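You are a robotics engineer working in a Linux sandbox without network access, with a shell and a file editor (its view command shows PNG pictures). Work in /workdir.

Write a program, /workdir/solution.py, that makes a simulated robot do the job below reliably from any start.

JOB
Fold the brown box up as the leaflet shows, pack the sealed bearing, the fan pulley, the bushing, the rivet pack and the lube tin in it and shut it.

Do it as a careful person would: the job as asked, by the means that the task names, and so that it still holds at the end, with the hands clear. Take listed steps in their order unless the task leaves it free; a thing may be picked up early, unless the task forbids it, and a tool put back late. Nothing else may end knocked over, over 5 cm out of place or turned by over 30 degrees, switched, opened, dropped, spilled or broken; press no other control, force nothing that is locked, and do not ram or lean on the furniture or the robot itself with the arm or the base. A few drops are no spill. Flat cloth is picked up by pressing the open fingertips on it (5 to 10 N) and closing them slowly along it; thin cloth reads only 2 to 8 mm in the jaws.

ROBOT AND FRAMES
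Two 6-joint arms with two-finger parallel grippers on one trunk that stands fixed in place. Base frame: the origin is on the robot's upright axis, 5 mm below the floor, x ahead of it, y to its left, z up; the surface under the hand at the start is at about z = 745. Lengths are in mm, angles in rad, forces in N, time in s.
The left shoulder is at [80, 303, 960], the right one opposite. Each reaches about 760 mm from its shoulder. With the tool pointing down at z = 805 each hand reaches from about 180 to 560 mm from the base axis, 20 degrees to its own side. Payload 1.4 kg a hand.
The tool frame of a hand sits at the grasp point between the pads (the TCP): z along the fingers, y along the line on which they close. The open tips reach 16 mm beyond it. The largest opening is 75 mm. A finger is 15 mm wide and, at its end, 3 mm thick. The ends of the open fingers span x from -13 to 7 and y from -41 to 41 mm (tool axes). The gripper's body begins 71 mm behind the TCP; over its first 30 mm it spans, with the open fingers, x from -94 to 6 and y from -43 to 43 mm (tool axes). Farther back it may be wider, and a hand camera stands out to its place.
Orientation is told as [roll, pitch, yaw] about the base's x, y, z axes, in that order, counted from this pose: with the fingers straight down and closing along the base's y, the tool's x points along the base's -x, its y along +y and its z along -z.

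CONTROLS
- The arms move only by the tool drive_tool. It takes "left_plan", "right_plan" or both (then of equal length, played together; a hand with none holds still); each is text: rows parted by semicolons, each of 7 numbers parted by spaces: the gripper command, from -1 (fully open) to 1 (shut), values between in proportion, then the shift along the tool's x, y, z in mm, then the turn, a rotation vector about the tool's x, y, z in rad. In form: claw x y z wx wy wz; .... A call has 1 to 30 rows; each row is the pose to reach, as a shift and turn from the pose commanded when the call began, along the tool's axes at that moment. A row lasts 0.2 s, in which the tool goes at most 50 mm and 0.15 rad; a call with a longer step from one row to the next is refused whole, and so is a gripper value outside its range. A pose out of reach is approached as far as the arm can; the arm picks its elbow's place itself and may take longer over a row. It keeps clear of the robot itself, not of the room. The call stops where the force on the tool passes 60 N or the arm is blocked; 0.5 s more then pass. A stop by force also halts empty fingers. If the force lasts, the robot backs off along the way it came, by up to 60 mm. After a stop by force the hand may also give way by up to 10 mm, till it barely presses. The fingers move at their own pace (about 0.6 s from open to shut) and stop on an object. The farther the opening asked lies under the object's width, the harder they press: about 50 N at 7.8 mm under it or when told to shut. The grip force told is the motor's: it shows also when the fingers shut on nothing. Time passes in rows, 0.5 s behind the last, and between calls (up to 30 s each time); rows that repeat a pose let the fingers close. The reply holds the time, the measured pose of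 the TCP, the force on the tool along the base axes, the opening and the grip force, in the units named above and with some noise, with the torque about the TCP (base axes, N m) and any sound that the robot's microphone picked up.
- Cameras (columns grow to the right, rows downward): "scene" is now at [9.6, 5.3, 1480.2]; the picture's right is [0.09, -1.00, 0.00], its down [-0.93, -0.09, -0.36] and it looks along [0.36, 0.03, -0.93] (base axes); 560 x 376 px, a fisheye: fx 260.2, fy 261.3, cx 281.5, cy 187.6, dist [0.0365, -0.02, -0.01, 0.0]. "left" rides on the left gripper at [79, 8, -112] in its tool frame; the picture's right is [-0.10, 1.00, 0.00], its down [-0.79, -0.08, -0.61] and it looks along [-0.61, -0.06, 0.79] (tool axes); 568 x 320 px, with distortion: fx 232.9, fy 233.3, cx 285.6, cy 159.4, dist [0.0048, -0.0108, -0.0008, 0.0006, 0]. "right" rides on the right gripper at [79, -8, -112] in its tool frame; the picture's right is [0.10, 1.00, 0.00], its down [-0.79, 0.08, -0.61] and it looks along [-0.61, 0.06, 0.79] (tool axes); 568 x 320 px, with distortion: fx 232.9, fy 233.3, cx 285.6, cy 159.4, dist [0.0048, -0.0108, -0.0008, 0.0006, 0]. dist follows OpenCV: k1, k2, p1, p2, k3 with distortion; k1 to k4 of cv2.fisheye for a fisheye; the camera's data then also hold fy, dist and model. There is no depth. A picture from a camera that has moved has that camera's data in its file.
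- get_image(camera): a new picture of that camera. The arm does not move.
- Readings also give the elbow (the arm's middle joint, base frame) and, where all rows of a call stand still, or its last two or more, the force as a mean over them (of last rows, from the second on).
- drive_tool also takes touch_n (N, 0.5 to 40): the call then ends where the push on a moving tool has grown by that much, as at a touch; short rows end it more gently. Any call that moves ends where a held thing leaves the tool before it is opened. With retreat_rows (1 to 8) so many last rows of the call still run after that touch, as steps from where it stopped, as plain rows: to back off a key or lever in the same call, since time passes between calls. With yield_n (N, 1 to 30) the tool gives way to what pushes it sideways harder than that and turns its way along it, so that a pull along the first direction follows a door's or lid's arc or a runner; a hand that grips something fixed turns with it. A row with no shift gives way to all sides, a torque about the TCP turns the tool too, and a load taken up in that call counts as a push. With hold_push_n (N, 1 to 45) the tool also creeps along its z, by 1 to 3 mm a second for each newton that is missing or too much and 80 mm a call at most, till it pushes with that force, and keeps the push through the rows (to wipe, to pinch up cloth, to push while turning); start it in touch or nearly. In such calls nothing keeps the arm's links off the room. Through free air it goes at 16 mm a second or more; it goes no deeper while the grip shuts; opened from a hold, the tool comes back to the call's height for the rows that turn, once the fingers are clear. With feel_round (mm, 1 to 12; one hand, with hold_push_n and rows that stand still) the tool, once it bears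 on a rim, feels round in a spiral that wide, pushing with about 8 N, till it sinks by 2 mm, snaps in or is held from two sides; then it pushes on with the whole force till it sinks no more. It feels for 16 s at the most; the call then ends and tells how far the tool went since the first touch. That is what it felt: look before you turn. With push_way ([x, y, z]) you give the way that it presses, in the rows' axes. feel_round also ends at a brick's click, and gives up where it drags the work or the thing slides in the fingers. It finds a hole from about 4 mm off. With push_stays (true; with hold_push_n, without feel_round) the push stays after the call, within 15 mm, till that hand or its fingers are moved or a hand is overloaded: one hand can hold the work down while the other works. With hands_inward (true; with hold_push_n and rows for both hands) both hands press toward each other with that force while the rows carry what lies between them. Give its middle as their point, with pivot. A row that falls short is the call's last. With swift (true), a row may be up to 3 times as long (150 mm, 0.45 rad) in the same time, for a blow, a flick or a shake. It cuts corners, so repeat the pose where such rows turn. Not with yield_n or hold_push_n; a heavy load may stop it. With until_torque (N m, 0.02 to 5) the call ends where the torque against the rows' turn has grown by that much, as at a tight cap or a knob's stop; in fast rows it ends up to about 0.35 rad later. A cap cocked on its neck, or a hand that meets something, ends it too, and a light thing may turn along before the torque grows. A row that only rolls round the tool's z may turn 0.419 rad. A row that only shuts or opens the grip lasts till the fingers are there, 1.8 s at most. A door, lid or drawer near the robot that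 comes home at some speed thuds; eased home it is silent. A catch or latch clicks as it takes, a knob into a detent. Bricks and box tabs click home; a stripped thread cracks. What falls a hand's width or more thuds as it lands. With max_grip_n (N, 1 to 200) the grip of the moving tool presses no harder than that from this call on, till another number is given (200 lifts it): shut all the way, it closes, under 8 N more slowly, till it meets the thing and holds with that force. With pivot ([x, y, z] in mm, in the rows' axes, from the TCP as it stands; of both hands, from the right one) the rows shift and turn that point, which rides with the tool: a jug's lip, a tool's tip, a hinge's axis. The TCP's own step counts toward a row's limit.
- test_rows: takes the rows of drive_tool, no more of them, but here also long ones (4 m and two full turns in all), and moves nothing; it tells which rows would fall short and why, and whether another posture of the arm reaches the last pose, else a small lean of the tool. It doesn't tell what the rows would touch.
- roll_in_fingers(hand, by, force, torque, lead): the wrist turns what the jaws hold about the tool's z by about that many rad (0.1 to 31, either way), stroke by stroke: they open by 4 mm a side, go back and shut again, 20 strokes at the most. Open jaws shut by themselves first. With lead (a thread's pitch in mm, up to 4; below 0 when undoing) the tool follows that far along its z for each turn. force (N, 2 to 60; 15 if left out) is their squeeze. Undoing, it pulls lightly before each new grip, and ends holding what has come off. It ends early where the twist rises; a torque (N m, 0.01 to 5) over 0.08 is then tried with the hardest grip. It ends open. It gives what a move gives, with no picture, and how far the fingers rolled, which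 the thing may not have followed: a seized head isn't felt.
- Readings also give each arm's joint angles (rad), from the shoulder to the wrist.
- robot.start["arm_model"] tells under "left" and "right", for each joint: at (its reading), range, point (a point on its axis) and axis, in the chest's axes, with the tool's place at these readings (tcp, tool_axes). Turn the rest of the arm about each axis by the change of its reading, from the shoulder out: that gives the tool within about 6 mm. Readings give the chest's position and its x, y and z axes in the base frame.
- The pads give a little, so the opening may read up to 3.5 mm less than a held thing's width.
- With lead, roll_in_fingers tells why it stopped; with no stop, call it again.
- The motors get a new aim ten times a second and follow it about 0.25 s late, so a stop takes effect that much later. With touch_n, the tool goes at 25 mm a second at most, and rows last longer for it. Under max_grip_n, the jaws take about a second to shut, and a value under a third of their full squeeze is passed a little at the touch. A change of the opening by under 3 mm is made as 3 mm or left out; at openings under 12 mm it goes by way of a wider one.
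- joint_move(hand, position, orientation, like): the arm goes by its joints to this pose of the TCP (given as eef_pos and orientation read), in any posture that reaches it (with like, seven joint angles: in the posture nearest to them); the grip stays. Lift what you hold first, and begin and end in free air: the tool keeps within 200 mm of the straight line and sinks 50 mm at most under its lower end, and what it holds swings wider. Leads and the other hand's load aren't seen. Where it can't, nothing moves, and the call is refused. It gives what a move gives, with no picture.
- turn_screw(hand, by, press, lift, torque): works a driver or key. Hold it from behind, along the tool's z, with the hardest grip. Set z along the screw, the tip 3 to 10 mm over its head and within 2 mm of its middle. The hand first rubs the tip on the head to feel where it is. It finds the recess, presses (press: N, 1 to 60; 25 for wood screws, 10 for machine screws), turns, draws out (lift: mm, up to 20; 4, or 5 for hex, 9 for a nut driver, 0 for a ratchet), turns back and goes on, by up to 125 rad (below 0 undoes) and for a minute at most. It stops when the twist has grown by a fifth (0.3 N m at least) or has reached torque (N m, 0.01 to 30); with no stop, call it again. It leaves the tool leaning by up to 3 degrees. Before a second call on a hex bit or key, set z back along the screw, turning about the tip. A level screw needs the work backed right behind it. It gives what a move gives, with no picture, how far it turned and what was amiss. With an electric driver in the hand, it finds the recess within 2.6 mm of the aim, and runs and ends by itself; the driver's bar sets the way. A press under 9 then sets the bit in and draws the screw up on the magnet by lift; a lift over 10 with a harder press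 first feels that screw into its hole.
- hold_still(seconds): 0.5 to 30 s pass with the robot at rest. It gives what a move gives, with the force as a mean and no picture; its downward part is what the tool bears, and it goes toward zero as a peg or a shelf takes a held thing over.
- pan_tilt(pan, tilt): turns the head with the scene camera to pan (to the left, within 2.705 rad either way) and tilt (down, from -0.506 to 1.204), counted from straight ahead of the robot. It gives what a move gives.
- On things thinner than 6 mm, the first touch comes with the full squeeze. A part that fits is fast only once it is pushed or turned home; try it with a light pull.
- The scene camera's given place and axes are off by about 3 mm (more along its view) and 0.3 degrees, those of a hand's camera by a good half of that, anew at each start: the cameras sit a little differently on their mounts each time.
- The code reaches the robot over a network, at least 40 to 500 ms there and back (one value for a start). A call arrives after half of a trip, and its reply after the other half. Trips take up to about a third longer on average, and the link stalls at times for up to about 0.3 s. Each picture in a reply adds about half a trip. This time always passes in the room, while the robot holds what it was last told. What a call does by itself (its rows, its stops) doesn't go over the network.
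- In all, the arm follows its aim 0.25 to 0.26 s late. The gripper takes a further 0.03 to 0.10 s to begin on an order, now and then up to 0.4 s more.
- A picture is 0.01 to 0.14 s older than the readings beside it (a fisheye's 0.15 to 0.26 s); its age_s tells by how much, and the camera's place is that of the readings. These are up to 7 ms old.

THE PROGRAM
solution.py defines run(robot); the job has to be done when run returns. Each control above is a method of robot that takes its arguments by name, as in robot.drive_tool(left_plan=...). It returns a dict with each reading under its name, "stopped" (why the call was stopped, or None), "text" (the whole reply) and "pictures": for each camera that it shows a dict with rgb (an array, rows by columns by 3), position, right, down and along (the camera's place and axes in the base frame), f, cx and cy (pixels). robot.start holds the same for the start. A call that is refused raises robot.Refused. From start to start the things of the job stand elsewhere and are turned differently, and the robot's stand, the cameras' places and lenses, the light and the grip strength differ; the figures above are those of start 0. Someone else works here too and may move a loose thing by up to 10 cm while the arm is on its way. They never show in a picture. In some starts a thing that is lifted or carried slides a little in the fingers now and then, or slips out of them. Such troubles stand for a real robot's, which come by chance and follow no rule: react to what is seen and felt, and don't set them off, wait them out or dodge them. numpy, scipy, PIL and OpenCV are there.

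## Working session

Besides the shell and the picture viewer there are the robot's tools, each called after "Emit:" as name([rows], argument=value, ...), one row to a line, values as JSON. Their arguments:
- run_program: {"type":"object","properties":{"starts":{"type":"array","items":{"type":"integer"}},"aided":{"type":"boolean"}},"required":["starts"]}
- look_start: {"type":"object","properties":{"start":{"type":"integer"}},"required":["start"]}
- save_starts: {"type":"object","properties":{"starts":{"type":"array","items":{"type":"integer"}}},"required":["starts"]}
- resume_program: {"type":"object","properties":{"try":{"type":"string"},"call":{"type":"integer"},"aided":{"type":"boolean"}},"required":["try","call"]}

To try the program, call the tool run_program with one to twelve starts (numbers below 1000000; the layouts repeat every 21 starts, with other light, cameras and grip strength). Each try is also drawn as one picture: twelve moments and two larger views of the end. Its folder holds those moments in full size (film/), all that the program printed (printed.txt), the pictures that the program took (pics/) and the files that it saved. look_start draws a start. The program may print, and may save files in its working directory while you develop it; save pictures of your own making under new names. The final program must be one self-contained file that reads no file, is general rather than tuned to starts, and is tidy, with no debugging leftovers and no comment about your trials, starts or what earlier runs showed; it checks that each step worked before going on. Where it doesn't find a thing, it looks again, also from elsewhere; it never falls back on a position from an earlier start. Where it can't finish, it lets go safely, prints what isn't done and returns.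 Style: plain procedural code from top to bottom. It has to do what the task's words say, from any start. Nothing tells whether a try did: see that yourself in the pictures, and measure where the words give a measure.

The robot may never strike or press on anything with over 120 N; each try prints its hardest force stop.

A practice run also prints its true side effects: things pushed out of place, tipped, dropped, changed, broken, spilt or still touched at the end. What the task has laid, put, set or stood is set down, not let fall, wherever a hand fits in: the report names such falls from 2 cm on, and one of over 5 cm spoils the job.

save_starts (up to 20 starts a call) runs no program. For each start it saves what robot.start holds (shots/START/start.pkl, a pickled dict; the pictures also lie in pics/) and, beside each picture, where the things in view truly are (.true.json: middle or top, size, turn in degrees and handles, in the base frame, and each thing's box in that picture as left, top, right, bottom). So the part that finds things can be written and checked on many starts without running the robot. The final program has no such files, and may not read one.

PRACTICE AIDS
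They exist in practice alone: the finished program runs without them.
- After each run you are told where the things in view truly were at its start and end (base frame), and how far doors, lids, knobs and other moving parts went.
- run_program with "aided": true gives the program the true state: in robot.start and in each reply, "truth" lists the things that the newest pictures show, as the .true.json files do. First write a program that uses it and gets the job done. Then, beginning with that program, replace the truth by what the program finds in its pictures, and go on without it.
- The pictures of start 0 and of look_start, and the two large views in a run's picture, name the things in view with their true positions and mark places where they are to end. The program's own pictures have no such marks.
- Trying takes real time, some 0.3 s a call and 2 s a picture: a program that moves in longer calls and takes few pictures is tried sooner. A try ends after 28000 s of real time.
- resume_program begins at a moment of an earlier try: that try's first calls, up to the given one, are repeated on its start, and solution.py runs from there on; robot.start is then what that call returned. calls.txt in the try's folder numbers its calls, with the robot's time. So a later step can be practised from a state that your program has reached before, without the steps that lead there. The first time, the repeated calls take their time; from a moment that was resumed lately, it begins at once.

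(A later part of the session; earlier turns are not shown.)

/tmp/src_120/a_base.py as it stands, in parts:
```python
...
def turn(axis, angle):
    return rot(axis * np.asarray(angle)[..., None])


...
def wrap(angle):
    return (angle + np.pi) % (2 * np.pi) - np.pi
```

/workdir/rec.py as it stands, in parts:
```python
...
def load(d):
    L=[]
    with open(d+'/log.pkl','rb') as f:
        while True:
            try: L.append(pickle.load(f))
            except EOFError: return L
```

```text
truly, at the end (base frame, mm): brown box inside top [393.0, -138.0, 751.0], turned -20.0 degrees; brown box wall top middle [362.0, -223.0, 798.0], turned to 79.5 degrees (shut 90.0, open 0.0); brown box front wall middle [360.0, -226.0, 774.0], turned to 89.5 degrees (shut 90.0, open 0.0); brown box inner wall middle [363.0, -219.0, 775.0], turned to 99.5 degrees (shut 90.0, open 0.0); brown box left side middle [297.0, -105.0, 774.0], turned to 90.4 degrees (shut 90.0, open 0.0); brown box left lid wing middle [305.0, -103.0, 776.0], turned to 98.3 degrees (shut 90.0, open 0.0); brown box lid middle [395.0, -133.0, 794.0], turned to 94.6 degrees (shut 90.0, open 0.0); brown box left back ear middle [353.0, -31.0, 773.0], turned to 89.4 degrees (shut 90.0, open 0.0); brown box right side middle [488.0, -175.0, 774.0], turned to 89.6 degrees (shut 90.0, open 0.0); brown box back wall middle [424.0, -53.0, 774.0], turned to 87.5 degrees (shut 90.0, open 0.0)
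truly, parts that move: brown box front wall turns from 90 (shut) to 0 (open) degrees: -0 at the start, -0.1 to 90.6 on the way, 89.5 at the end; brown box wall top turns from 90 (shut) to 0 (open) degrees: -0 at the start, -0.6 to 81.1 on the way, 79.5 at the end; brown box inner wall turns from 90 (shut) to 0 (open) degrees: 0 at the start, -0.3 to 124.1 on the way, 99.5 at the end; brown box left front ear turns from 90 (shut) to 0 (open) degrees: -0 at the start, -13.6 to 133.2 on the way, 89.6 at the end; brown box left side turns from 90 (shut) to 0 (open) degrees: 0 at the start, 0 to 141 on the way, 90.4 at the end; brown box lid flap turns from 90 (shut) to 0 (open) degrees: 0 at the start, 0 to 107.9 on the way, 85.1 at the end; brown box right front ear turns from 90 (shut) to 0 (open) degrees: -0 at the start, -1.7 to 141.3 on the way, 89.6 at the end; brown box right side turns from 90 (shut) to 0 (open) degrees: 0 at the start, 0 to 135.1 on the way, 89.6 at the end

start 115: the program ran to its end; ended at 2036 s after 929 calls; force stops 0; side effects: none; picture: runs/120_start115/film.png
truly, at the start (base frame, mm): brown box middle [435.0, -360.0, 749.0], turned -17.0 degrees; sealed bearing middle [453.0, -648.0, 755.0], turned 94.0 degrees; brown box inside top [436.0, -358.0, 751.0], turned -17.0 degrees; fan pulley middle [166.0, -566.0, 759.0], turned 131.0 degrees; bushing middle [131.0, -488.0, 756.0], turned -67.0 degrees; rivet pack middle [706.0, -101.0, 758.0], turned 49.0 degrees; lube tin middle [604.0, 75.0, 758.0], turned 180.0 degrees; brown box left front ear middle [281.0, -435.0, 749.0], turned to -0.0 degrees (shut 90.0, open 0.0); brown box inner wall middle [385.0, -522.0, 749.0], turned to 0.0 degrees (shut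 90.0, open 0.0); brown box wall top middle [393.0, -497.0, 749.0], turned to -0.0 degrees (shut 90.0, open 0.0); brown box front wall middle [401.0, -470.0, 749.0], turned to -0.0 degrees (shut 90.0, open 0.0); brown box left side middle [315.0, -322.0, 749.0], turned to 0.0 degrees (shut 90.0, open 0.0); brown box right front ear middle [520.0, -509.0, 749.0], turned to -0.0 degrees (shut 90.0, open 0.0)
truly, at the end (base frame, mm): brown box middle [428.0, -198.0, 749.0], turned -2.0 degrees; brown box left side middle [326.0, -194.0, 773.0], turned to 89.6 degrees (shut 90.0, open 0.0); brown box left lid wing middle [333.0, -190.0, 775.0], turned to 96.6 degrees (shut 90.0, open 0.0); brown box wall top middle [424.0, -286.0, 798.0], turned to 80.1 degrees (shut 90.0, open 0.0); brown box front wall middle [424.0, -290.0, 773.0], turned to 89.5 degrees (shut 90.0, open 0.0); brown box inner wall middle [425.0, -283.0, 775.0], turned to 98.9 degrees (shut 90.0, open 0.0); brown box lid flap middle [425.0, -278.0, 771.0], turned to 85.3 degrees (shut 90.0, open 0.0); brown box lid middle [428.0, -191.0, 794.0], turned to 94.5 degrees (shut 90.0, open 0.0); brown box left back ear middle [356.0, -108.0, 773.0], turned to 91.1 degrees (shut 90.0, open 0.0); brown box back wall middle [431.0, -105.0, 773.0], turned to 87.7 degrees (shut 90.0, open 0.0); brown box right side middle [529.0, -202.0, 773.0], turned to 90.2 degrees (shut 90.0, open 0.0)
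truly, parts that move: brown box left front ear turns from 90 (shut) to 0 (open) degrees: -0 at the start, -8.2 to 138.5 on the way, 89.6 at the end; brown box inner wall turns from 90 (shut) to 0 (open) degrees: 0 at the start, -0.3 to 120.7 on the way, 98.9 at the end; brown box wall top turns from 90 (shut) to 0 (open) degrees: -0 at the start, -0 to 81.7 on the way, 80.1 at the end; brown box front wall turns from 90 (shut) to 0 (open) degrees: -0 at the start, -0.1 to 92.7 on the way, 89.5 at the end; brown box left side turns from 90 (shut) to 0 (open) degrees: 0 at the start, 0 to 138.5 on the way, 89.6 at the end; brown box right front ear turns from 90 (shut) to 0 (open) degrees: -0 at the start, -2.4 to 141.7 on the way, 89.6 at the end; brown box left back ear turns from 90 (shut) to 0 (open) degrees: 0 at the start, -8.2 to 155.5 on the way, 91.1 at the end; brown box back wall turns from 90 (shut) to 0 (open) degrees: -0 at the start, -1 to 90.6 on the way, 87.7 at the end

start 127: the program ran to its end; ended at 2176 s after 923 calls; force stops 0; side effects: none; picture: runs/120_start127/film.png
truly, at the start (base frame, mm): brown box middle [468.0, -57.0, 733.0], turned 175.0 degrees; sealed bearing middle [652.0, -416.0, 740.0], turned 12.0 degrees; brown box inside top [468.0, -58.0, 735.0], turned 175.0 degrees; fan pulley middle [220.0, -195.0, 743.0], turned -76.0 degrees; bushing middle [302.0, -420.0, 740.0], turned 161.0 degrees; rivet pack middle [491.0, 331.0, 743.0], turned -155.0 degrees; lube tin middle [322.0, 203.0, 742.0], turned -17.0 degrees; brown box right back ear middle [334.0, -161.0, 733.0], turned to 0.0 degrees (shut 90.0, open 0.0); brown box right lid wing middle [334.0, -276.0, 733.0], turned to 0.0 degrees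 (shut 90.0, open 0.0); brown box right front ear middle [353.0, 71.0, 733.0], turned to -0.0 degrees (shut 90.0, open 0.0); brown box right side middle [343.0, -46.0, 733.0], turned to 0.0 degrees (shut 90.0, open 0.0); brown box back wall middle [459.0, -172.0, 733.0], turned to -0.0 degrees (shut 90.0, open 0.0); brown box lid middle [450.0, -282.0, 733.0], turned to 0.0 degrees (shut 90.0, open 0.0); brown box lid flap middle [441.0, -388.0, 733.0], turned to 0.0 degrees (shut 90.0, open 0.0); brown box front wall middle [478.0, 59.0, 733.0], turned to -0.0 degrees (shut 90.0, open 0.0); brown box wall top middle [480.0, 86.0, 733.0], turned to -0.0 degrees (shut 90.0, open 0.0)
truly, at the end (base frame, mm): brown box inside top [420.0, 100.0, 735.0], turned -158.0 degrees; brown box wall top middle [386.0, 183.0, 782.0], turned to 81.2 degrees (shut 90.0, open 0.0); brown box front wall middle [385.0, 186.0, 758.0], turned to 89.5 degrees (shut 90.0, open 0.0); brown box inner wall middle [388.0, 180.0, 759.0], turned to 97.8 degrees (shut 90.0, open 0.0); brown box right side middle [325.0, 63.0, 758.0], turned to 89.9 degrees (shut 90.0, open 0.0); brown box right lid wing middle [334.0, 62.0, 760.0], turned to 98.7 degrees (shut 90.0, open 0.0); brown box lid middle [422.0, 95.0, 778.0], turned to 94.5 degrees (shut 90.0, open 0.0); brown box right back ear middle [383.0, -8.0, 757.0], turned to 90.4 degrees (shut 90.0, open 0.0); brown box left side middle [514.0, 139.0, 758.0], turned to 89.6 degrees (shut 90.0, open 0.0)
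truly, parts that move: brown box right back ear turns from 90 (shut) to 0 (open) degrees: 0 at the start, -7.6 to 153.9 on the way, 90.4 at the end; brown box right lid wing turns from 90 (shut) to 0 (open) degrees: 0 at the start, 0 to 165.6 on the way, 98.7 at the end; brown box right front ear turns from 90 (shut) to 0 (open) degrees: -0 at the start, -7.6 to 140.4 on the way, 89.6 at the end; brown box right side turns from 90 (shut) to 0 (open) degrees: 0 at the start, 0 to 138.2 on the way, 89.9 at the end; brown box back wall turns from 90 (shut) to 0 (open) degrees: -0 at the start, -0.2 to 90.6 on the way, 87.7 at the end; brown box lid turns from 90 (shut) to 0 (open) degrees: 0 at the start, -0.7 to 94.5 on the way, 94.5 at the end; brown box lid flap turns from 90 (shut) to 0 (open) degrees: 0 at the start, 0 to 104.5 on the way, 85.3 at the end; brown box front wall turns from 90 (shut) to 0 (open) degrees: -0 at the start, -0.1 to 90.6 on the way, 89.5 at the end
pack the lube tin: a move was cut short: stopped in row 9 (left hand): the held thing left the tool; the commanded pose is now the measured one

start 88: the program ran to its end; ended at 2197 s after 1065 calls; force stops 0; side effects: none; picture: runs/120_start88/film.png
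truly, at the start (base frame, mm): brown box middle [460.0, -89.0, 745.0], turned 140.0 degrees; sealed bearing middle [485.0, -551.0, 752.0], turned -164.0 degrees; brown box inside top [459.0, -90.0, 746.0], turned 140.0 degrees; fan pulley middle [478.0, -659.0, 755.0], turned 87.0 degrees; bushing middle [379.0, -568.0, 752.0], turned 168.0 degrees; rivet pack middle [430.0, 173.0, 754.0], turned -62.0 degrees; lube tin middle [714.0, 34.0, 753.0], turned 6.0 degrees; brown box lid middle [316.0, -263.0, 745.0], turned to -0.0 degrees (shut 90.0, open 0.0); brown box lid flap middle [248.0, -344.0, 745.0], turned to 0.0 degrees (shut 90.0, open 0.0); brown box left lid wing middle [402.0, -339.0, 745.0], turned to 0.0 degrees (shut 90.0, open 0.0); brown box right lid wing middle [225.0, -191.0, 745.0], turned to 0.0 degrees (shut 90.0, open 0.0); brown box back wall middle [386.0, -178.0, 745.0], turned to -0.0 degrees (shut 90.0, open 0.0); brown box left back ear middle [483.0, -258.0, 745.0], turned to 0.0 degrees (shut 90.0, open 0.0); brown box right back ear middle [290.0, -97.0, 745.0], turned to 0.0 degrees (shut 90.0, open 0.0); brown box right front ear middle [439.0, 82.0, 745.0], turned to -0.0 degrees (shut 90.0, open 0.0); brown box left side middle [557.0, -169.0, 745.0], turned to 0.0 degrees (shut 90.0, open 0.0)
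truly, at the end (base frame, mm): brown box middle [458.0, 85.0, 745.0], turned -168.0 degrees; fan pulley middle [396.0, 94.0, 758.0], turned 164.0 degrees; brown box wall top middle [440.0, 171.0, 794.0], turned to 78.2 degrees (shut 90.0, open 0.0); brown box lid flap middle [442.0, 163.0, 787.0], turned to 89.9 degrees (shut 90.0, open 0.0); brown box front wall middle [440.0, 175.0, 769.0], turned to 89.5 degrees (shut 90.0, open 0.0); brown box inner wall middle [441.0, 168.0, 771.0], turned to 100.8 degrees (shut 90.0, open 0.0); brown box right lid wing middle [367.0, 63.0, 782.0], turned to 98.8 degrees (shut 90.0, open 0.0); brown box right side middle [358.0, 64.0, 769.0], turned to 88.8 degrees (shut 90.0, open 0.0); brown box lid middle [460.0, 77.0, 800.0], turned to 88.3 degrees (shut 90.0, open 0.0); brown box right back ear middle [403.0, -17.0, 769.0], turned to 89.3 degrees (shut 90.0, open 0.0)
truly, parts that move: brown box lid turns from 90 (shut) to 0 (open) degrees: -0 at the start, -0.6 to 88.3 on the way, 88.3 at the end; brown box lid flap turns from 90 (shut) to 0 (open) degrees: 0 at the start, 0 to 107.3 on the way, 89.9 at the end; brown box left lid wing turns from 90 (shut) to 0 (open) degrees: 0 at the start, 0 to 168.4 on the way, 100.2 at the end; brown box right lid wing turns from 90 (shut) to 0 (open) degrees: 0 at the start, 0 to 165.9 on the way, 98.8 at the end; brown box back wall turns from 90 (shut) to 0 (open) degrees: -0 at the start, -0.4 to 90.6 on the way, 87 at the end; brown box left back ear turns from 90 (shut) to 0 (open) degrees: 0 at the start, -2.2 to 156.4 on the way, 89.3 at the end; brown box right back ear turns from 90 (shut) to 0 (open) degrees: 0 at the start, -10.6 to 149.5 on the way, 89.3 at the end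; brown box right front ear turns from 90 (shut) to 0 (open) degrees: -0 at the start, -10.7 to 137.7 on the way, 89.6 at the end
pack the bushing: a move was cut short: stopped in row 10 (right hand): the held thing left the tool; the commanded pose is now the measured one
pack the bushing: a move was cut short: stopped in row 7 (right hand): the held thing left the tool; the commanded pose is now the measured one
pack the lube tin: the lube tin has moved

start 90: the program ran to its end; ended at 2236 s after 1071 calls; force stops 0; side effects: none; picture: runs/120_start90/film.png
truly, at the start (base frame, mm): brown box middle [477.0, 45.0, 733.0], turned -24.0 degrees; sealed bearing middle [610.0, -186.0, 740.0], turned -79.0 degrees; brown box inside top [478.0, 46.0, 734.0], turned -24.0 degrees; fan pulley middle [392.0, -250.0, 742.0], turned 65.0 degrees; bushing middle [447.0, -372.0, 740.0], turned 111.0 degrees; rivet pack middle [353.0, 332.0, 743.0], turned 172.0 degrees; lube tin middle [381.0, 547.0, 742.0], turned 67.0 degrees; brown box left back ear middle [410.0, 201.0, 733.0], turned to 0.0 degrees (shut 90.0, open 0.0); brown box inner wall middle [407.0, -110.0, 733.0], turned to 0.0 degrees (shut 90.0, open 0.0); brown box wall top middle [418.0, -86.0, 733.0], turned to -0.0 degrees (shut 90.0, open 0.0); brown box left lid wing middle [466.0, 302.0, 733.0], turned to 0.0 degrees (shut 90.0, open 0.0); brown box front wall middle [430.0, -61.0, 733.0], turned to -0.0 degrees (shut 90.0, open 0.0); brown box left side middle [363.0, 97.0, 733.0], turned to 0.0 degrees (shut 90.0, open 0.0); brown box left front ear middle [314.0, -10.0, 733.0], turned to -0.0 degrees (shut 90.0, open 0.0); brown box back wall middle [525.0, 150.0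, 733.0], turned to -0.0 degrees (shut 90.0, open 0.0); brown box right front ear middle [543.0, -114.0, 733.0], turned to -0.0 degrees (shut 90.0, open 0.0)
truly, at the end (base frame, mm): brown box wall top middle [392.0, -196.0, 782.0], turned to 78.6 degrees (shut 90.0, open 0.0); brown box front wall middle [391.0, -199.0, 757.0], turned to 89.5 degrees (shut 90.0, open 0.0); brown box inner wall middle [394.0, -192.0, 759.0], turned to 100.4 degrees (shut 90.0, open 0.0); brown box left side middle [330.0, -76.0, 757.0], turned to 90.0 degrees (shut 90.0, open 0.0); brown box left lid wing middle [337.0, -74.0, 759.0], turned to 94.7 degrees (shut 90.0, open 0.0); brown box lid middle [427.0, -107.0, 778.0], turned to 94.6 degrees (shut 90.0, open 0.0); brown box right side middle [518.0, -150.0, 757.0], turned to 91.5 degrees (shut 90.0, open 0.0); brown box left back ear middle [387.0, -4.0, 757.0], turned to 89.6 degrees (shut 90.0, open 0.0); brown box back wall middle [458.0, -27.0, 757.0], turned to 87.6 degrees (shut 90.0, open 0.0)
truly, parts that move: brown box left back ear turns from 90 (shut) to 0 (open) degrees: 0 at the start, -8.9 to 152.9 on the way, 89.6 at the end; brown box inner wall turns from 90 (shut) to 0 (open) degrees: 0 at the start, 0 to 124.1 on the way, 100.4 at the end; brown box wall top turns from 90 (shut) to 0 (open) degrees: -0 at the start, -1.4 to 80.4 on the way, 78.6 at the end; brown box left lid wing turns from 90 (shut) to 0 (open) degrees: 0 at the start, 0 to 159.3 on the way, 94.7 at the end; brown box front wall turns from 90 (shut) to 0 (open) degrees: -0 at the start, -0.2 to 90.7 on the way, 89.5 at the end; brown box left side turns from 90 (shut) to 0 (open) degrees: 0 at the start, 0 to 138.8 on the way, 90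 at the end; brown box left front ear turns from 90 (shut) to 0 (open) degrees: -0 at the start, -8.9 to 136.1 on the way, 89.6 at the end; brown box back wall turns from 90 (shut) to 0 (open) degrees: -0 at the start, -0.7 to 90.5 on the way, 87.6 at the end

start 121: the program ran to its end; ended at 1863 s after 905 calls; force stops 0; side effects: none; picture: runs/120_start121/film.png
truly, at the start (base frame, mm): brown box middle [512.0, 13.0, 734.0], turned 27.0 degrees; sealed bearing middle [700.0, -257.0, 741.0], turned -170.0 degrees; brown box inside top [512.0, 15.0, 736.0], turned 27.0 degrees; fan pulley middle [507.0, -357.0, 745.0], turned -145.0 degrees; bushing middle [426.0, -291.0, 741.0], turned -45.0 degrees; rivet pack middle [436.0, 385.0, 744.0], turned -50.0 degrees; lube tin middle [309.0, 417.0, 742.0], turned 56.0 degrees; brown box left lid wing middle [305.0, 165.0, 734.0], turned to 0.0 degrees (shut 90.0, open 0.0); brown box lid middle [410.0, 215.0, 734.0], turned to 0.0 degrees (shut 90.0, open 0.0); brown box back wall middle [460.0, 116.0, 734.0], turned to -0.0 degrees (shut 90.0, open 0.0); brown box left back ear middle [348.0, 59.0, 734.0], turned to 0.0 degrees (shut 90.0, open 0.0); brown box lid flap middle [361.0, 309.0, 734.0], turned to 0.0 degrees (shut 90.0, open 0.0); brown box right lid wing middle [511.0, 270.0, 734.0], turned to 0.0 degrees (shut 90.0, open 0.0); brown box right back ear middle [572.0, 173.0, 734.0], turned to 0.0 degrees (shut 90.0, open 0.0); brown box left side middle [400.0, -44.0, 734.0], turned to 0.0 degrees (shut 90.0, open 0.0); brown box right side middle [624.0, 70.0, 734.0], turned to 0.0 degrees (shut 90.0, open 0.0)
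truly, at the end (base frame, mm): brown box wall top middle [413.0, -185.0, 783.0], turned to 85.1 degrees (shut 90.0, open 0.0); brown box front wall middle [412.0, -188.0, 758.0], turned to 89.4 degrees (shut 90.0, open 0.0); brown box inner wall middle [415.0, -182.0, 759.0], turned to 94.0 degrees (shut 90.0, open 0.0); brown box left side middle [356.0, -63.0, 758.0], turned to 89.8 degrees (shut 90.0, open 0.0); brown box left lid wing middle [361.0, -62.0, 760.0], turned to 88.4 degrees (shut 90.0, open 0.0); brown box lid middle [451.0, -99.0, 779.0], turned to 92.3 degrees (shut 90.0, open 0.0); brown box right side middle [542.0, -145.0, 758.0], turned to 89.4 degrees (shut 90.0, open 0.0)
truly, parts that move: brown box left lid wing turns from 90 (shut) to 0 (open) degrees: 0 at the start, 0 to 154.5 on the way, 88.4 at the end; brown box lid turns from 90 (shut) to 0 (open) degrees: 0 at the start, -0.6 to 92.3 on the way, 92.3 at the end; brown box back wall turns from 90 (shut) to 0 (open) degrees: -0 at the start, -0.8 to 90.6 on the way, 89.9 at the end; brown box left back ear turns from 90 (shut) to 0 (open) degrees: 0 at the start, -7.6 to 155.7 on the way, 89.9 at the end; brown box lid flap turns from 90 (shut) to 0 (open) degrees: 0 at the start, 0 to 110.5 on the way, 87.9 at the end; brown box right lid wing turns from 90 (shut) to 0 (open) degrees: 0 at the start, 0 to 163 on the way, 96.9 at the end; brown box right back ear turns from 90 (shut) to 0 (open) degrees: 0 at the start, -1.4 to 151.9 on the way, 89.6 at the end; brown box left side turns from 90 (shut) to 0 (open) degrees: 0 at the start, 0 to 138.2 on the way, 89.8 at the end
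```

```bash
cd /workdir; for s in 88 92 93; do echo $s; sed -n '/## .* shut the lid/,$p' runs/120_start$s/log.txt | cut -c1-170 | tail -14; done; grep -n "def lid_state" -A10 dev.py
```

```text
88
 [3.2 1.3] f -77,81 -19,89 F -4,3 | b 1,97,49 F 9,4 | slid -1 B91 Fl103 Lid69
 [3.6 1.5] f -78,67 -21,79 F -1,-0 | b 2,97,49 F 11,4 | slid -1 B91 Fl106 Lid74
 [3.9 1. ] f -79,57 -23,72 F -1,1 | b 1,97,49 F 11,5 | slid -1 B91 Fl106 Lid77
 [4.1 1. ] f -79,47 -24,66 F -2,-0 | b 1,97,49 F 10,5 | slid -1 B91 Fl107 Lid81
 [4.3 1. ] f -81,46 -21,57 F -7,6 | b 1,97,49 F 10,4 | slid -1 B91 Fl102 Lid85
 [4.3 1. ] f -81,62 -20,58 F -2,13 | b 1,97,49 F 9,4 | slid -1 B91 Fl94 Lid85
 [4.3 1. ] f -94,64 -21,58 F 4,16 | b 1,97,48 F 8,3 | slid -1 B91 Fl94 Lid85
 [4.3 1. ] f -93,64 -20,58 F 3,20 | b 2,98,49 F 8,6 | slid -0 B91 Fl94 Lid85
 [4.3 1. ] f -92,63 -20,57 F 2,24 | b 2,98,49 F 10,6 | slid -0 B91 Fl94 Lid85
 [4.3 1. ] f -92,63 -20,57 F 0,26 | b 1,97,44 F 0,-2 | slid -0 B90 Fl94 Lid85
 [4.3 1. ] f -93,63 -21,57 F 3,9 | b 1,97,46 F 2,1 | slid -0 B90 Fl94 Lid85
 [4.3 1. ] f -100,106 -28,98 F 0,-2 | b 1,97,46 F 2,1 | slid -0 B90 Fl94 Lid85
L1065 0.93 B86 Lid88 Fl89
## 1065 end t2196
92
 [2.4 1.5] f -78,80 -22,88 F -5,4 | b 3,103,51 F 5,5 | slid 8 B88 Fl84 Lid73
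 [3.8 1.3] f -77,81 -21,89 F -11,3 | b 3,104,51 F 9,5 | slid 8 B88 Fl86 Lid73
 [5.2 1.3] f -65,82 -8,91 F -7,2 | b 2,103,51 F 9,5 | slid 9 B90 Fl117 Lid70
 [4.4 2.1] f -69,67 -13,79 F -1,0 | b 2,102,51 F 8,6 | slid 9 B91 Fl110 Lid75
 [4. 1.4] f -73,56 -18,72 F -1,0 | b 2,102,51 F 3,5 | slid 9 B90 Fl106 Lid79
 [4. 1.1] f -73,49 -18,68 F -1,-0 | b 2,102,50 F 5,4 | slid 9 B91 Fl106 Lid81
 [3.9 1.2] f -76,47 -15,58 F -7,5 | b 1,103,50 F 7,7 | slid 9 B90 Fl101 Lid86
 [3.9 1.2] f -76,50 -15,45 F -2,8 | b 1,103,50 F 5,3 | slid 10 B90 Fl89 Lid92
 [3.9 1.2] f -91,54 -16,44 F 3,11 | b -0,101,48 F 7,4 | slid 21 B91 Fl89 Lid92
 [3.9 1.2] f -90,54 -16,45 F -1,7 | b 2,102,48 F 4,2 | slid 22 B91 Fl89 Lid92
 [3.9 1.2] f -86,58 -12,50 F 1,-2 | b 2,101,48 F 3,2 | slid 22 B91 Fl89 Lid92
 [3.9 1.2] f -83,109 -8,102 F -0,-2 | b 2,101,49 F 3,4 | slid 23 B91 Fl89 Lid92
L869 0.93 B88 Lid91 Fl56(88) @425,-119,-21 err4,1,4,0
## 869 end t1986
93
 [1.2 1. ] f -82,84 -21,91 F -5,1 | b 2,104,45 F 1,-0 | slid 11 B90 Fl80 Lid69
 [2.1 1. ] f -74,81 -16,89 F -4,3 | b 2,104,45 F 0,1 | slid 11 B90 Fl97 Lid70
 [2.9 1. ] f -72,80 -14,88 F -5,1 | b 2,104,45 F 2,0 | slid 11 B89 Fl103 Lid71
 [3.3 1. ] f -73,71 -16,83 F 0,1 | b 2,104,45 F 2,1 | slid 11 B89 Fl103 Lid74
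 [3.8 1.6] f -74,57 -18,73 F -2,0 | b 2,104,45 F 2,0 | slid 11 B89 Fl103 Lid79
 [4.2 1.6] f -73,47 -17,66 F -1,-0 | b 2,105,45 F 3,1 | slid 11 B89 Fl106 Lid82
 [4.4 1. ] f -74,41 -13,52 F -7,4 | b 2,105,45 F 4,1 | slid 11 B89 Fl102 Lid89
 [4.4 1. ] f -77,49 -15,44 F -1,9 | b 1,104,45 F 2,-0 | slid 11 B90 Fl88 Lid92
 [4.4 1. ] f -90,53 -16,43 F 3,11 | b 2,101,47 F 6,3 | slid 23 B90 Fl89 Lid92
 [4.4 1. ] f -90,53 -16,43 F 1,5 | b 2,102,48 F 4,2 | slid 24 B90 Fl89 Lid92
 [4.4 1. ] f -88,59 -13,50 F -1,-2 | b 3,102,46 F 4,2 | slid 24 B90 Fl89 Lid92
 [4.4 1. ] f -86,109 -11,100 F -1,-2 | b 3,102,43 F 1,-0 | slid 24 B90 Fl89 Lid92
L999 0.92 Lid89(94) Fl56(85) @448,-117,-18 err0,5,2,1
## 999 end t1999
124:def lid_state(front,back,option=None):
125-    t={x['name']:x for x in world.last.get('truth',[])}
126-    if 'brown box' not in t: return
127-    b=t['brown box']; R=turn(EZ,b['yaw']*DEG); c=np.array(b['centre']); I=lambda v:','.join('%.0f'%x for x in v)
128-    c=c+_est.get('e',np.zeros(3))[:3]
129-    f=sorted([((tool_point(front,vec(7,s*front.read_gap/2,16))-c)@R)[1:].tolist() for s in(-1,1)])
130-    out('  ',option,'f',*map(I,f),'F',I((world.last[front.hand+'_contact_force']@R)[1:]),'| b',I(((tool_point(back,vec(-6,0,-4))-c)@R)),'F',I((world.last[back.hand+'_contact_force']@R)[1:]),'| slid %.0f'%((box_pose()[0]-c)@R)[1],*['%s%.0f'%(k,v) for k,v in sorted(tr(world.last).items()) if k in('B','Lid','Fl')])
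```

View /workdir/runs/120_start88/film.png

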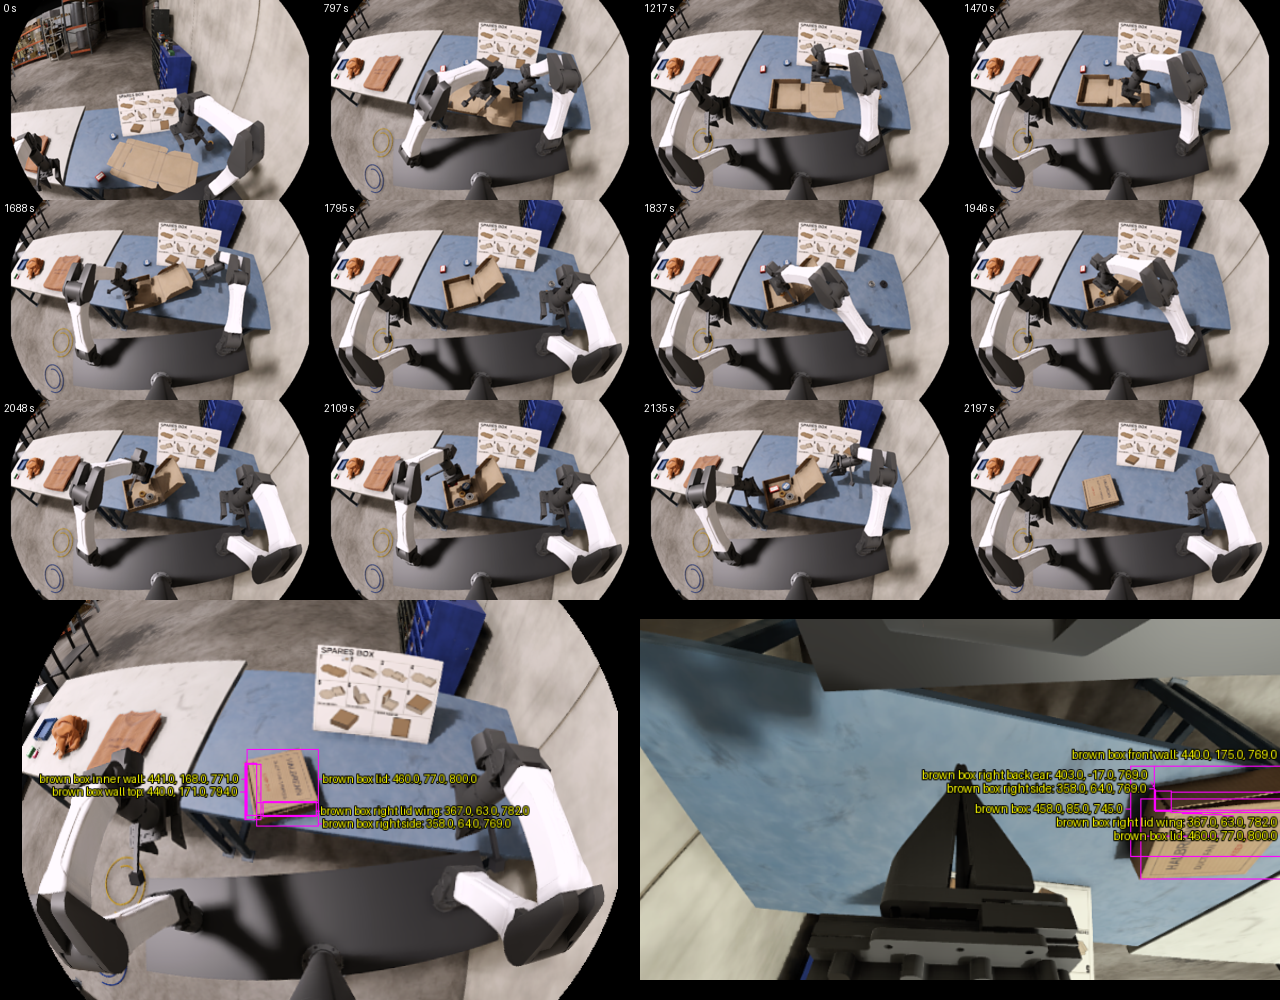

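```bash
cd /workdir && cat > t30.py <<'E'
"""last true place of each part in the box frame, before shutting"""
import sys,rec,glob
from dev import *
for d in sorted(sum([glob.glob(f'runs/{a}*') for a in sys.argv[1:]],[])):
    L=rec.load(d)[1:]; P={}; b=None
    for nm,k,r,note in L:
        t={x['name']:x for x in r.get('truth',[])}
        b=t.get('brown box',b)
        for n in PARTS:
            if n in t and 'brown box' in t: P[n]=(np.array(t[n]['centre'])-b['centre'])@turn(EZ,b['yaw']*DEG),t[n]['size'],wrap((t[n]['yaw']-b['yaw'])*DEG)/DEG
    print(d[14:],*['%s %s%s'%(n.split()[-1][:4],np.int32(np.round(P[n][0])),'%d'%P[n][2] if 'rivet' in n else '') for n in PARTS])
print({n:P[n][1] for n in P})
E
./py t30.py 120; sed -n '/^SLOT\|^def slot\|^def packing_spots/,+25p' src/h_carry.py | head -5; grep -n "^def \|^[A-Z_]* =" src/h_carry.py
```

```text
115 bear [-47  48   9] pull [35 47 13] bush [-4  9 10] pack [ 38 -35  12]94 tin [-49 -30  12]
121 bear [ 41 -39  10] pull [38 35 14] bush [-1  4 10] pack [-52 -28  13]-22 tin [-48  52  11]
127 bear [ 51 -35  10] pull [44 46 13] bush [ 4 12 10] pack [-43 -31  13]-82 tin [-39  44  12]
88 bear [41 53 10] pull [ 59 -22  13] bush [ 8 13 10] pack [-41 -29  12]93 tin [-39  48  11]
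90 bear [31 37 10] pull [ 37 -30  12] bush [-4  5 10] pack [-49  41  13]-98 tin [-52 -26  12]
92 bear [40 44  9] pull [ 35 -30  13] bush [-5  5 11] pack [-45 -31  11]171 tin [-43  46  12]
93 bear [44 46  9] pull [ 45 -39  13] bush [-3 -2 11] pack [-46  50  12]36 tin [-45 -26  12]
95 bear [40 45 10] pull [ 39 -30  12] bush [-3  7 11] pack [-41 -29  11]-8 tin [-39  42  12]
96 bear [-45  48   9] pull [36 43 11] bush [-6  6 10] pack [-45 -27  12]-8 tin [ 57 -34  11]
97 bear [36 45 10] pull [ 38 -33  12] bush [ 1  1 11] pack [-48 -27  13]-22 tin [-39  45  12]
98 bear [36 40 10] pull [-42  46  14] bush [ 1  3 10] pack [-50 -27  13]155 tin [ 42 -46  13]
99 bear [36 42  9] pull [ 45 -27  13] bush [-6 10 10] pack [-55 -27  12]-6 tin [-47  53  11]
{'sealed bearing': [50.0, 48.0, 15.0], 'fan pulley': [54.0, 51.0, 23.0], 'bushing': [41.0, 39.0, 18.0], 'rivet pack': [61.0, 39.0, 23.0], 'lube tin': [48.0, 48.0, 20.0]}
3:PAD = vec(-4, 0, 7)             # the middle of what the pads hold of a low part
4:GRASP_PITCHES = vec(-33, -22, -10, 5, 15, 25, 34, 42) * DEG
5:HEADINGS = np.arange(0, 360, 15) * DEG
6:FREE_INSIDE = vec(-83, -64), vec(83, 82)        # what the lid's wings and flap leave free of the box
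7:CORNER_SPOTS = vec((-44, 52), (44, 52), (-44, -34), (44, -34))
10:def fingertip(y=0.0, pitch=1.0):
15:def base_of(part):
19:def grasp_point(option, gap, lift=0.0):
26:def grasp_task(spots, pitch, gap):
33:def pick_spots(part):
39:def pick_gap(part):
43:def in_box(point):
48:def low_route(arm, part, corners):
68:def carrying_route(arm, part, pick, put):
81:def plan_transfer(part, spots):
99:def outline_of(part, yaw):
105:def rim_distance(part, heading):
111:def room_inside(points):
118:def spots_in_box(part):
131:def nearest_arm(part):
135:def awkwardness(arm, points):
140:def spots_on_table(part, cost_of, avoid=()):
156:def look_for(arm, part, reach):
164:def confirm(arm, part, if_unseen=None):
177:def touch_down(arm, option, gap, press):
183:def pick_up(arm, part, pick):
214:def follow_box(arm, put):
224:def transfer(part, arm, pick, put, path):
246:def hook_point(part, arm, option, share, press):
255:def plan_drag(part):
279:def drag(part, arm, option):
292:def make_room(needed):
311:def take_stock(check_contents=False):
330:def plan_packing(part):
```

```bash
cd /workdir && sed -n '1,47p;81,130p;177,245p;311,339p' src/h_carry.py; sed -n '/## .* pack the fan/,/## .* pack the [rls]/p' runs/120_start88/log.txt | cut -c1-200 | head -24
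```

```text
# ---------------------------------------------------------------- carrying parts

PAD = vec(-4, 0, 7)             # the middle of what the pads hold of a low part
GRASP_PITCHES = vec(-33, -22, -10, 5, 15, 25, 34, 42) * DEG
HEADINGS = np.arange(0, 360, 15) * DEG
FREE_INSIDE = vec(-83, -64), vec(83, 82)        # what the lid's wings and flap leave free of the box
CORNER_SPOTS = vec((-44, 52), (44, 52), (-44, -34), (44, -34))


def fingertip(y=0.0, pitch=1.0):
    """The lowest point of a finger whose pad is at this y, in the tool frame."""
    return vec(1 + 6 * np.clip(pitch / 0.1, -1, 1), y, 16)


def base_of(part):
    return part.centre - part.size[2] / 2 * EZ


def grasp_point(option, gap, lift=0.0):
    """The fingertips are just over the ground on either side of a part whose base is at the option's place."""
    *base, heading, pitch = option
    R = hand_axes(blend(EX, EY, heading), pitch)
    return place(base + (1 + lift + R[2] @ (PAD - fingertip(0, pitch))) * EZ, R, PAD, gap)


def grasp_task(spots, pitch, gap):
    """Reaching down to one of these (base, heading, cost) spots."""
    costs = {(*base, heading, pitch): cost + abs(pitch - 0.3) / 2 for base, heading, cost in spots}
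    return list(costs), lambda *option: [grasp_point(option, gap, lift) for lift in (65, 0)], \
        lambda *option: costs[option]


def pick_spots(part):
    headings = part.yaw + vec(90, 270) * DEG if part.size[0] > part.size[1] else HEADINGS
    return [(base_of(part), heading, 0.6 * sum(np.cos(heading - miss) > 0.9 for miss in world.misses[part.name]))
            for heading in headings]


def pick_gap(part):
    return min(part.size[1] + (12 if in_box(part.centre) else 32), 75.0)


def in_box(point):
    origin, R = box_pose()
    return (np.abs((point - origin) @ R)[:2] < (100, 90)).all()


def plan_transfer(part, spots):
    """The best arm, pick option and put option for taking a part to one of these spots, or None."""
    plans, blocks = [], part_blocks(part.name) + card_blocks(flat_panels())
    for wall in world.walls:                    # the hands keep within the table's ends, unless a part lies there
        wall[6] += min(distance(part.centre, [wall]) - 130, 0)
    for pitch in GRASP_PITCHES if spots else ():
        for first, arm, pick in ranked(*grasp_task(pick_spots(part), pitch, pick_gap(part)), blocks=blocks):
            for second, _, put in ranked(*grasp_task(spots, pitch, part.size[1] + 2), [arm], blocks):
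                plans.append((min(first, second) + 0.2 * (first + second), arm, pick, put))
    best, best_value = None, -np.inf
    for rating, arm, pick, put in sorted(plans, key=lambda plan: -plan[0]):
        if rating > best_value:
            height, path = carrying_route(arm, part, pick, put)
            if rating - max(height - 70, 0) / 200 > best_value:
                best, best_value = (arm, pick, put, path), rating - max(height - 70, 0) / 200
    return best


def outline_of(part, yaw):
    """Level steps from a part's middle to its rim."""
    rim = blend(EX, EY, np.arange(8) * np.pi / 4)
    return (rim.round() if part.size[0] > part.size[1] else rim) * part.size / 2 @ turn(EZ, -yaw)


def rim_distance(part, heading):
    if part.size[0] == part.size[1]:
        return part.size[0] / 2
    return 0.5 / (np.abs(blend(EX, EY, heading - part.yaw)) / part.size).max()


def room_inside(points):
    """How far a part's outline keeps within the free space of the box."""
    origin, R = box_pose()
    local = ((points - origin) @ R)[..., :2]
    return np.minimum(local - FREE_INSIDE[0], FREE_INSIDE[1] - local).min((-1, -2))


def spots_in_box(part):
    """The bushing belongs in the middle and the other parts round it."""
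    homes = CORNER_SPOTS.mean(0, keepdims=True) if part.name == "bushing" else CORNER_SPOTS
    others, spots = part_blocks(part.name), []
    for home, offset in product(homes, vec(*product((-6, 0, 6), repeat=2))):
        base = box_point(*(home + offset), CARD / 2)
        outlines = base + 5 * EZ + outline_of(part, HEADINGS + np.pi / 2)
        rooms = np.minimum(room_inside(outlines), distance(outlines, others).min(-1) - 3)
        spots += [(base, heading, norm(offset) / 60 + max(5 - room, 0) / 20)
                  for heading, room in zip(HEADINGS, rooms) if room > 0]
    return spots


def touch_down(arm, option, gap, press):
    p, R, _, force = grasp_point(option, gap)
    move(arm, grasp_point(option, gap, 5), step=9, free=not arm.load)
    move(arm, (p, R, gap, force - np.r_[press * EZ, 0, 0, 0]), step=2, hold=1)


def pick_up(arm, part, pick):
    """Set the fingertips down round a part, centre them by a last look and shut them; returns the opening."""
    gap = pick_gap(part)
    travel(arm, grasp_point(pick, gap, 65))
    yaw, part = part.yaw, confirm(arm, part)
    posture = pick[3] + part.yaw - yaw, pick[4]
    above = grasp_point((*base_of(part), *posture), gap, part.size[2] + 10)
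    for _ in range(3):
        move(arm, above, step=10, hold=1, free=True)
        log("above", lag(arm, above))  # DEV
        if norm(lag(arm, above)[:2]) < 5:
            break
    touch_down(arm, (*base_of(part), *posture), gap, 4)
    show(arm, "at", fingertip(0, pick[4]))  # DEV
    seen = SimpleNamespace(**vars(part))
    seen.centre = part.centre + (tool_point(arm, fingertip(0, pick[4])) - base_of(part)) * EZ
    miss = ((look_for(arm, seen, 20) or seen).centre - tool_point(arm, PAD)) * [1, 1, 0]
    log("miss", miss)  # DEV
    if norm(miss) > 6:
        move(arm, shifted(arm.aim, 5 * EZ))
        touch_down(arm, (*base_of(part) + miss, *posture), gap, 4)
    width = min(grip(arm, 0.0, 12 if part.name == "rivet pack" else 30) for _ in range(2))
    log("width", width)  # DEV
    if abs(width + 1 - part.size[1]) > 11:
        world.misses[part.name].append(pick[3])
        raise Failed("the jaws did not get the %s" % part.name)
    arm.load = world.parts.pop(part.name)
    arm.load.yaw -= posture[0]
    return width


def follow_box(arm, put):
    """Look whether the box has shifted under a hand that has come with a part, and adjust its place for it."""
    (origin, R), yaw = box_pose(), world.x[POSE][2]
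    spot = (put[:3] - origin) @ R
    look(arm)
    put = *box_point(*spot), put[3] + world.x[POSE][2] - yaw, put[4]
    move(arm, grasp_point(put, 0.0, 26), step=10)
    return put


def transfer(part, arm, pick, put, path):
    """Pick a part up and set it down as planned."""
    log("carry", max(p[0][2] for p in path) - table_height())  # DEV
    width = pick_up(arm, part, pick)
    move(arm, shifted(arm.aim, 18 * EZ), *path, step=30)
    if arm.read_gap > 0.7 * width:
        put = follow_box(arm, put) if in_box(vec(*put[:3])) else put
        touch_down(arm, put, 0.0, 3)
    show(arm, "put", fingertip(0, pick[4]))  # DEV
    if arm.read_gap < 0.7 * width:
        raise Failed("the %s slipped from the jaws" % part.name)
    part, arm.load = arm.load, None
    part.centre, part.yaw = np.r_[tool_point(arm, PAD)[:2], put[2] + part.size[2] / 2], part.yaw + put[3]
    world.parts[part.name] = part
    grip(arm, min(arm.read_gap + 9, 75), 20)
    move(arm, shifted(arm.aim, 25 * EZ), shifted(arm.aim, 55 * EZ), shifted(arm.aim, 70 * EZ, 75.0), step=10, hold=1)
    if in_box(part.centre):
        look(arm)
    world.parts[part.name] = look_for(arm, part, 20) or part
    rest(arm)


def take_stock(check_contents=False):
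    """With both arms at rest, see how the box and the parts stand."""
    def sort_out():
        world.packed |= {part.name for part in world.parts.values()
                         if room_inside(part.centre + outline_of(part, part.yaw)) > -8 and world.tray_ready}

    sort_out()
    view = look()[0]
    for name in sorted(world.packed) if check_contents else ():
        if all(find_part(view, name, base_of(world.parts[name]), 25, ground).score < 0.36
               for ground in (CARD_COLOUR, TABLE_COLOUR)):
            log("UNPACKED", name)  # DEV
            world.packed.remove(name)
            del world.parts[name]
    note_parts(best_set(scan_table(view, loose_parts())))
    search_parts()
    sort_out()


def plan_packing(part):
    """How to put a part in the box, or else to bring it nearer to that: an action and its plan, which may be None."""
    arm, handy = world.front_arm, box_point(190 * world.front_arm.side, 60, 0)
    limit = min(awkwardness(arm, part.centre) - 20, 110)
    plan = plan_transfer(part, spots_in_box(part)) or plan_transfer(part, spots_on_table(
        part, lambda bases: np.where(awkwardness(arm, bases) < max(limit, 50), norm(bases - handy) / 400, np.inf),
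        [block(part.centre, (0, 0, 0), pad=10)]))
    return (transfer, plan) if plan else (drag, plan_drag(part))


## 898 pack the fan pulley t1851
pack fan pulley r [478.5 -661. 744.2 0.8 0.4] [408.5 97.5 747.2 2.1 0.4]
carry 89.44693229979885
see fan pulley 0.74 [1.5 -5. ] 60.0 err [2. -7.]
above [5. -6.2 10.6]
above [-3.5 0.7 -3.3]
 at tip 129,728,2 F 0,-2,6 
see fan pulley 0.55 [-1. 0.] 56.0 err [1. -7.]
miss [-0.3 -2.5 -0. ]
width 59.8
 put tip 63,-20,0 F 2,2,6 
see fan pulley 0.30 [8.5 1.5] 52.0 err [17. -3.]
## 924 pack the sealed bearing t1907
```

```bash
cd /workdir && cat > t31.py <<'E'
"""lateral miss at set-down: planned (box frame at planning) vs tip"""
import sys,glob,re,numpy as np
for d in sorted(sum([glob.glob(f'runs/{a}*') for a in sys.argv[1:]],[])):
    o=[];box=None
    for l in open(d+'/log.txt'):
        m=re.search(r'@(\d+),(-?\d+),(-?\d+)',l)
        if m: box=np.array(m.groups(),float)
        m=re.match(r'pack (.*?) ([lr]) \[.*\] \[(.*)\]',l)
        if m:
            v=np.array(m[3].split(),float); a=np.radians(box[2]); d_=v[:2]-box[:2]
            want=np.array([d_@[np.cos(a),np.sin(a)],d_@[-np.sin(a),np.cos(a)]]); n=m[1].split()[-1][:4]+' '+m[2]
        m=re.match(r' put tip (-?\d+),(-?\d+),(-?\d+)',l)
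        if m and 'want' in dir() and want is not None:
            if abs(want).max()<80: o.append('%s(%d,%d)%+d%+d'%(n,*want,*(np.array(m.groups()[:2],float)-want)))
            want=None
    print(d[14:],*o)
E
./py t31.py 120; sed -n '156,176p' src/h_carry.py; for s in 92 93 95 96 97 98 99 115 127 88 90 121; do echo $s $(grep -c "^ pinch" runs/120_start$s/log.txt) $(grep "^ pinch" runs/120_start$s/log.txt | grep -c "want 0") $(grep "^## " runs/120_start$s/log.txt | sed 's/^## [0-9]* //; s/ t[0-9]*$//' | uniq -c | awk '$1>2{printf "%s x%s; ", $NF=="wall"||$NF=="side"||$NF=="wing"||$NF=="ear" ? $(NF-1)" "$NF : $NF, $1}'); done
```

```text
115 bush r(0,9)-2-3 tin l(-44,-34)-6+3 pack r(43,-28)-2-3 bear r(-44,51)+4-7 pull r(44,51)-9-10
121 bush r(0,8)+1-9 pack l(-43,-27)-12+1 tin l(-43,52)-4-7 bear r(43,-34)+0+0 pull r(44,45)-9-11
127 bush r(0,9)+6-1 bear r(42,-35)+1+7 pack l(-42,-31)+2-2 pull l(44,43)+0+1 tin l(-43,48)+2-5
88 bush r(1,7)+10+6 pull r(49,-30)+13+10 bear r(37,50)+12+7 tin l(-44,50)+5-6 pack l(-47,-29)+6-9
90 bush r(0,8)+0-11 tin l(-43,-27)-9+0 pack l(-43,45)-5-9 bear r(38,45)-9-11 pull r(44,-26)-8+0
92 bush r(0,9)+1-10 tin l(-35,48)-13+2 pack l(-40,-31)-11-1 bear r(43,52)-5-10 pull r(45,-29)-8+2
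93 bush r(0,8)-6-6 tin l(-43,-30)-7+6 pack l(-44,45)-6-1 pull r(51,-36)-8+2 bear r(47,51)-10-10
95 bush r(0,9)+0-11 pack l(-42,-35)-8+4 tin l(-34,43)-11+6 pull r(44,-25)-4-10 bear r(45,54)-7-13
96 bush r(0,9)-5-2 pack l(-43,-32)-8+3 tin l(50,-33)-1+2 bear r(-44,50)+3-6 pull r(39,46)-6-9
97 bush r(0,8)+0-11 pack l(-43,-27)-8+2 tin l(-37,46)-8+7 pull r(39,-28)-2-7 bear r(38,52)-4-9
98 bush r(0,9)+0-10 pack l(-44,-27)-7+2 tin l(44,-37)-3+4 bear r(38,46)-5-7 pull r(-44,52)+1-9
99 bush r(0,8)+0-9 pack l(-37,-33)-5+1 tin l(-44,49)-2-3 bear r(36,46)-5-8 pull r(47,-28)-8+6
def look_for(arm, part, reach):
    """Find a part anew in a hand's view; returns None if it is not within reach of its place."""
    found = find_part(take_view(arm), part.name, base_of(part), reach,
                      CARD_COLOUR if in_box(part.centre) else TABLE_COLOUR, places_but(part.name))
    log("see", part.name, "%.2f" % found.score, (found.centre - part.centre)[:2], found.size[1].round(), part_error(found))  # DEV
    return found if found.score > (0.33 if reach < 30 else 0.42) else None


def confirm(arm, part, if_unseen=None):
    """The part as a hand above it sees it, provided that it still lies about where it was."""
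    found = look_for(arm, part, 25) or look_for(arm, part, 130) or if_unseen
    if not found:
        world.mistakes.append(world.parts.pop(part.name))
        raise Failed("the %s is not where it was seen" % part.name)
    found.yaw = part.yaw + wrap(2 * (found.yaw - part.yaw)) / 2 * (part.size[0] > part.size[1])
    world.parts[part.name] = found
    if norm(found.centre - part.centre) > 15 or abs(found.yaw - part.yaw) > 20 * DEG:
        raise Failed("the %s has moved" % part.name)
    return found


92 23 0 back wall x3;
93 27 5 front wall x3; bushing x3;
95 24 5 right side x3; front wall x3;
96 23 1
97 25 3
98 25 7
99 23 0
115 26 2 pack x3;
127 26 3 front wall x3;
88 26 5 front wall x4; bushing x3; tin x4;
90 32 11 right side x4; front wall x3;
121 25 4
```

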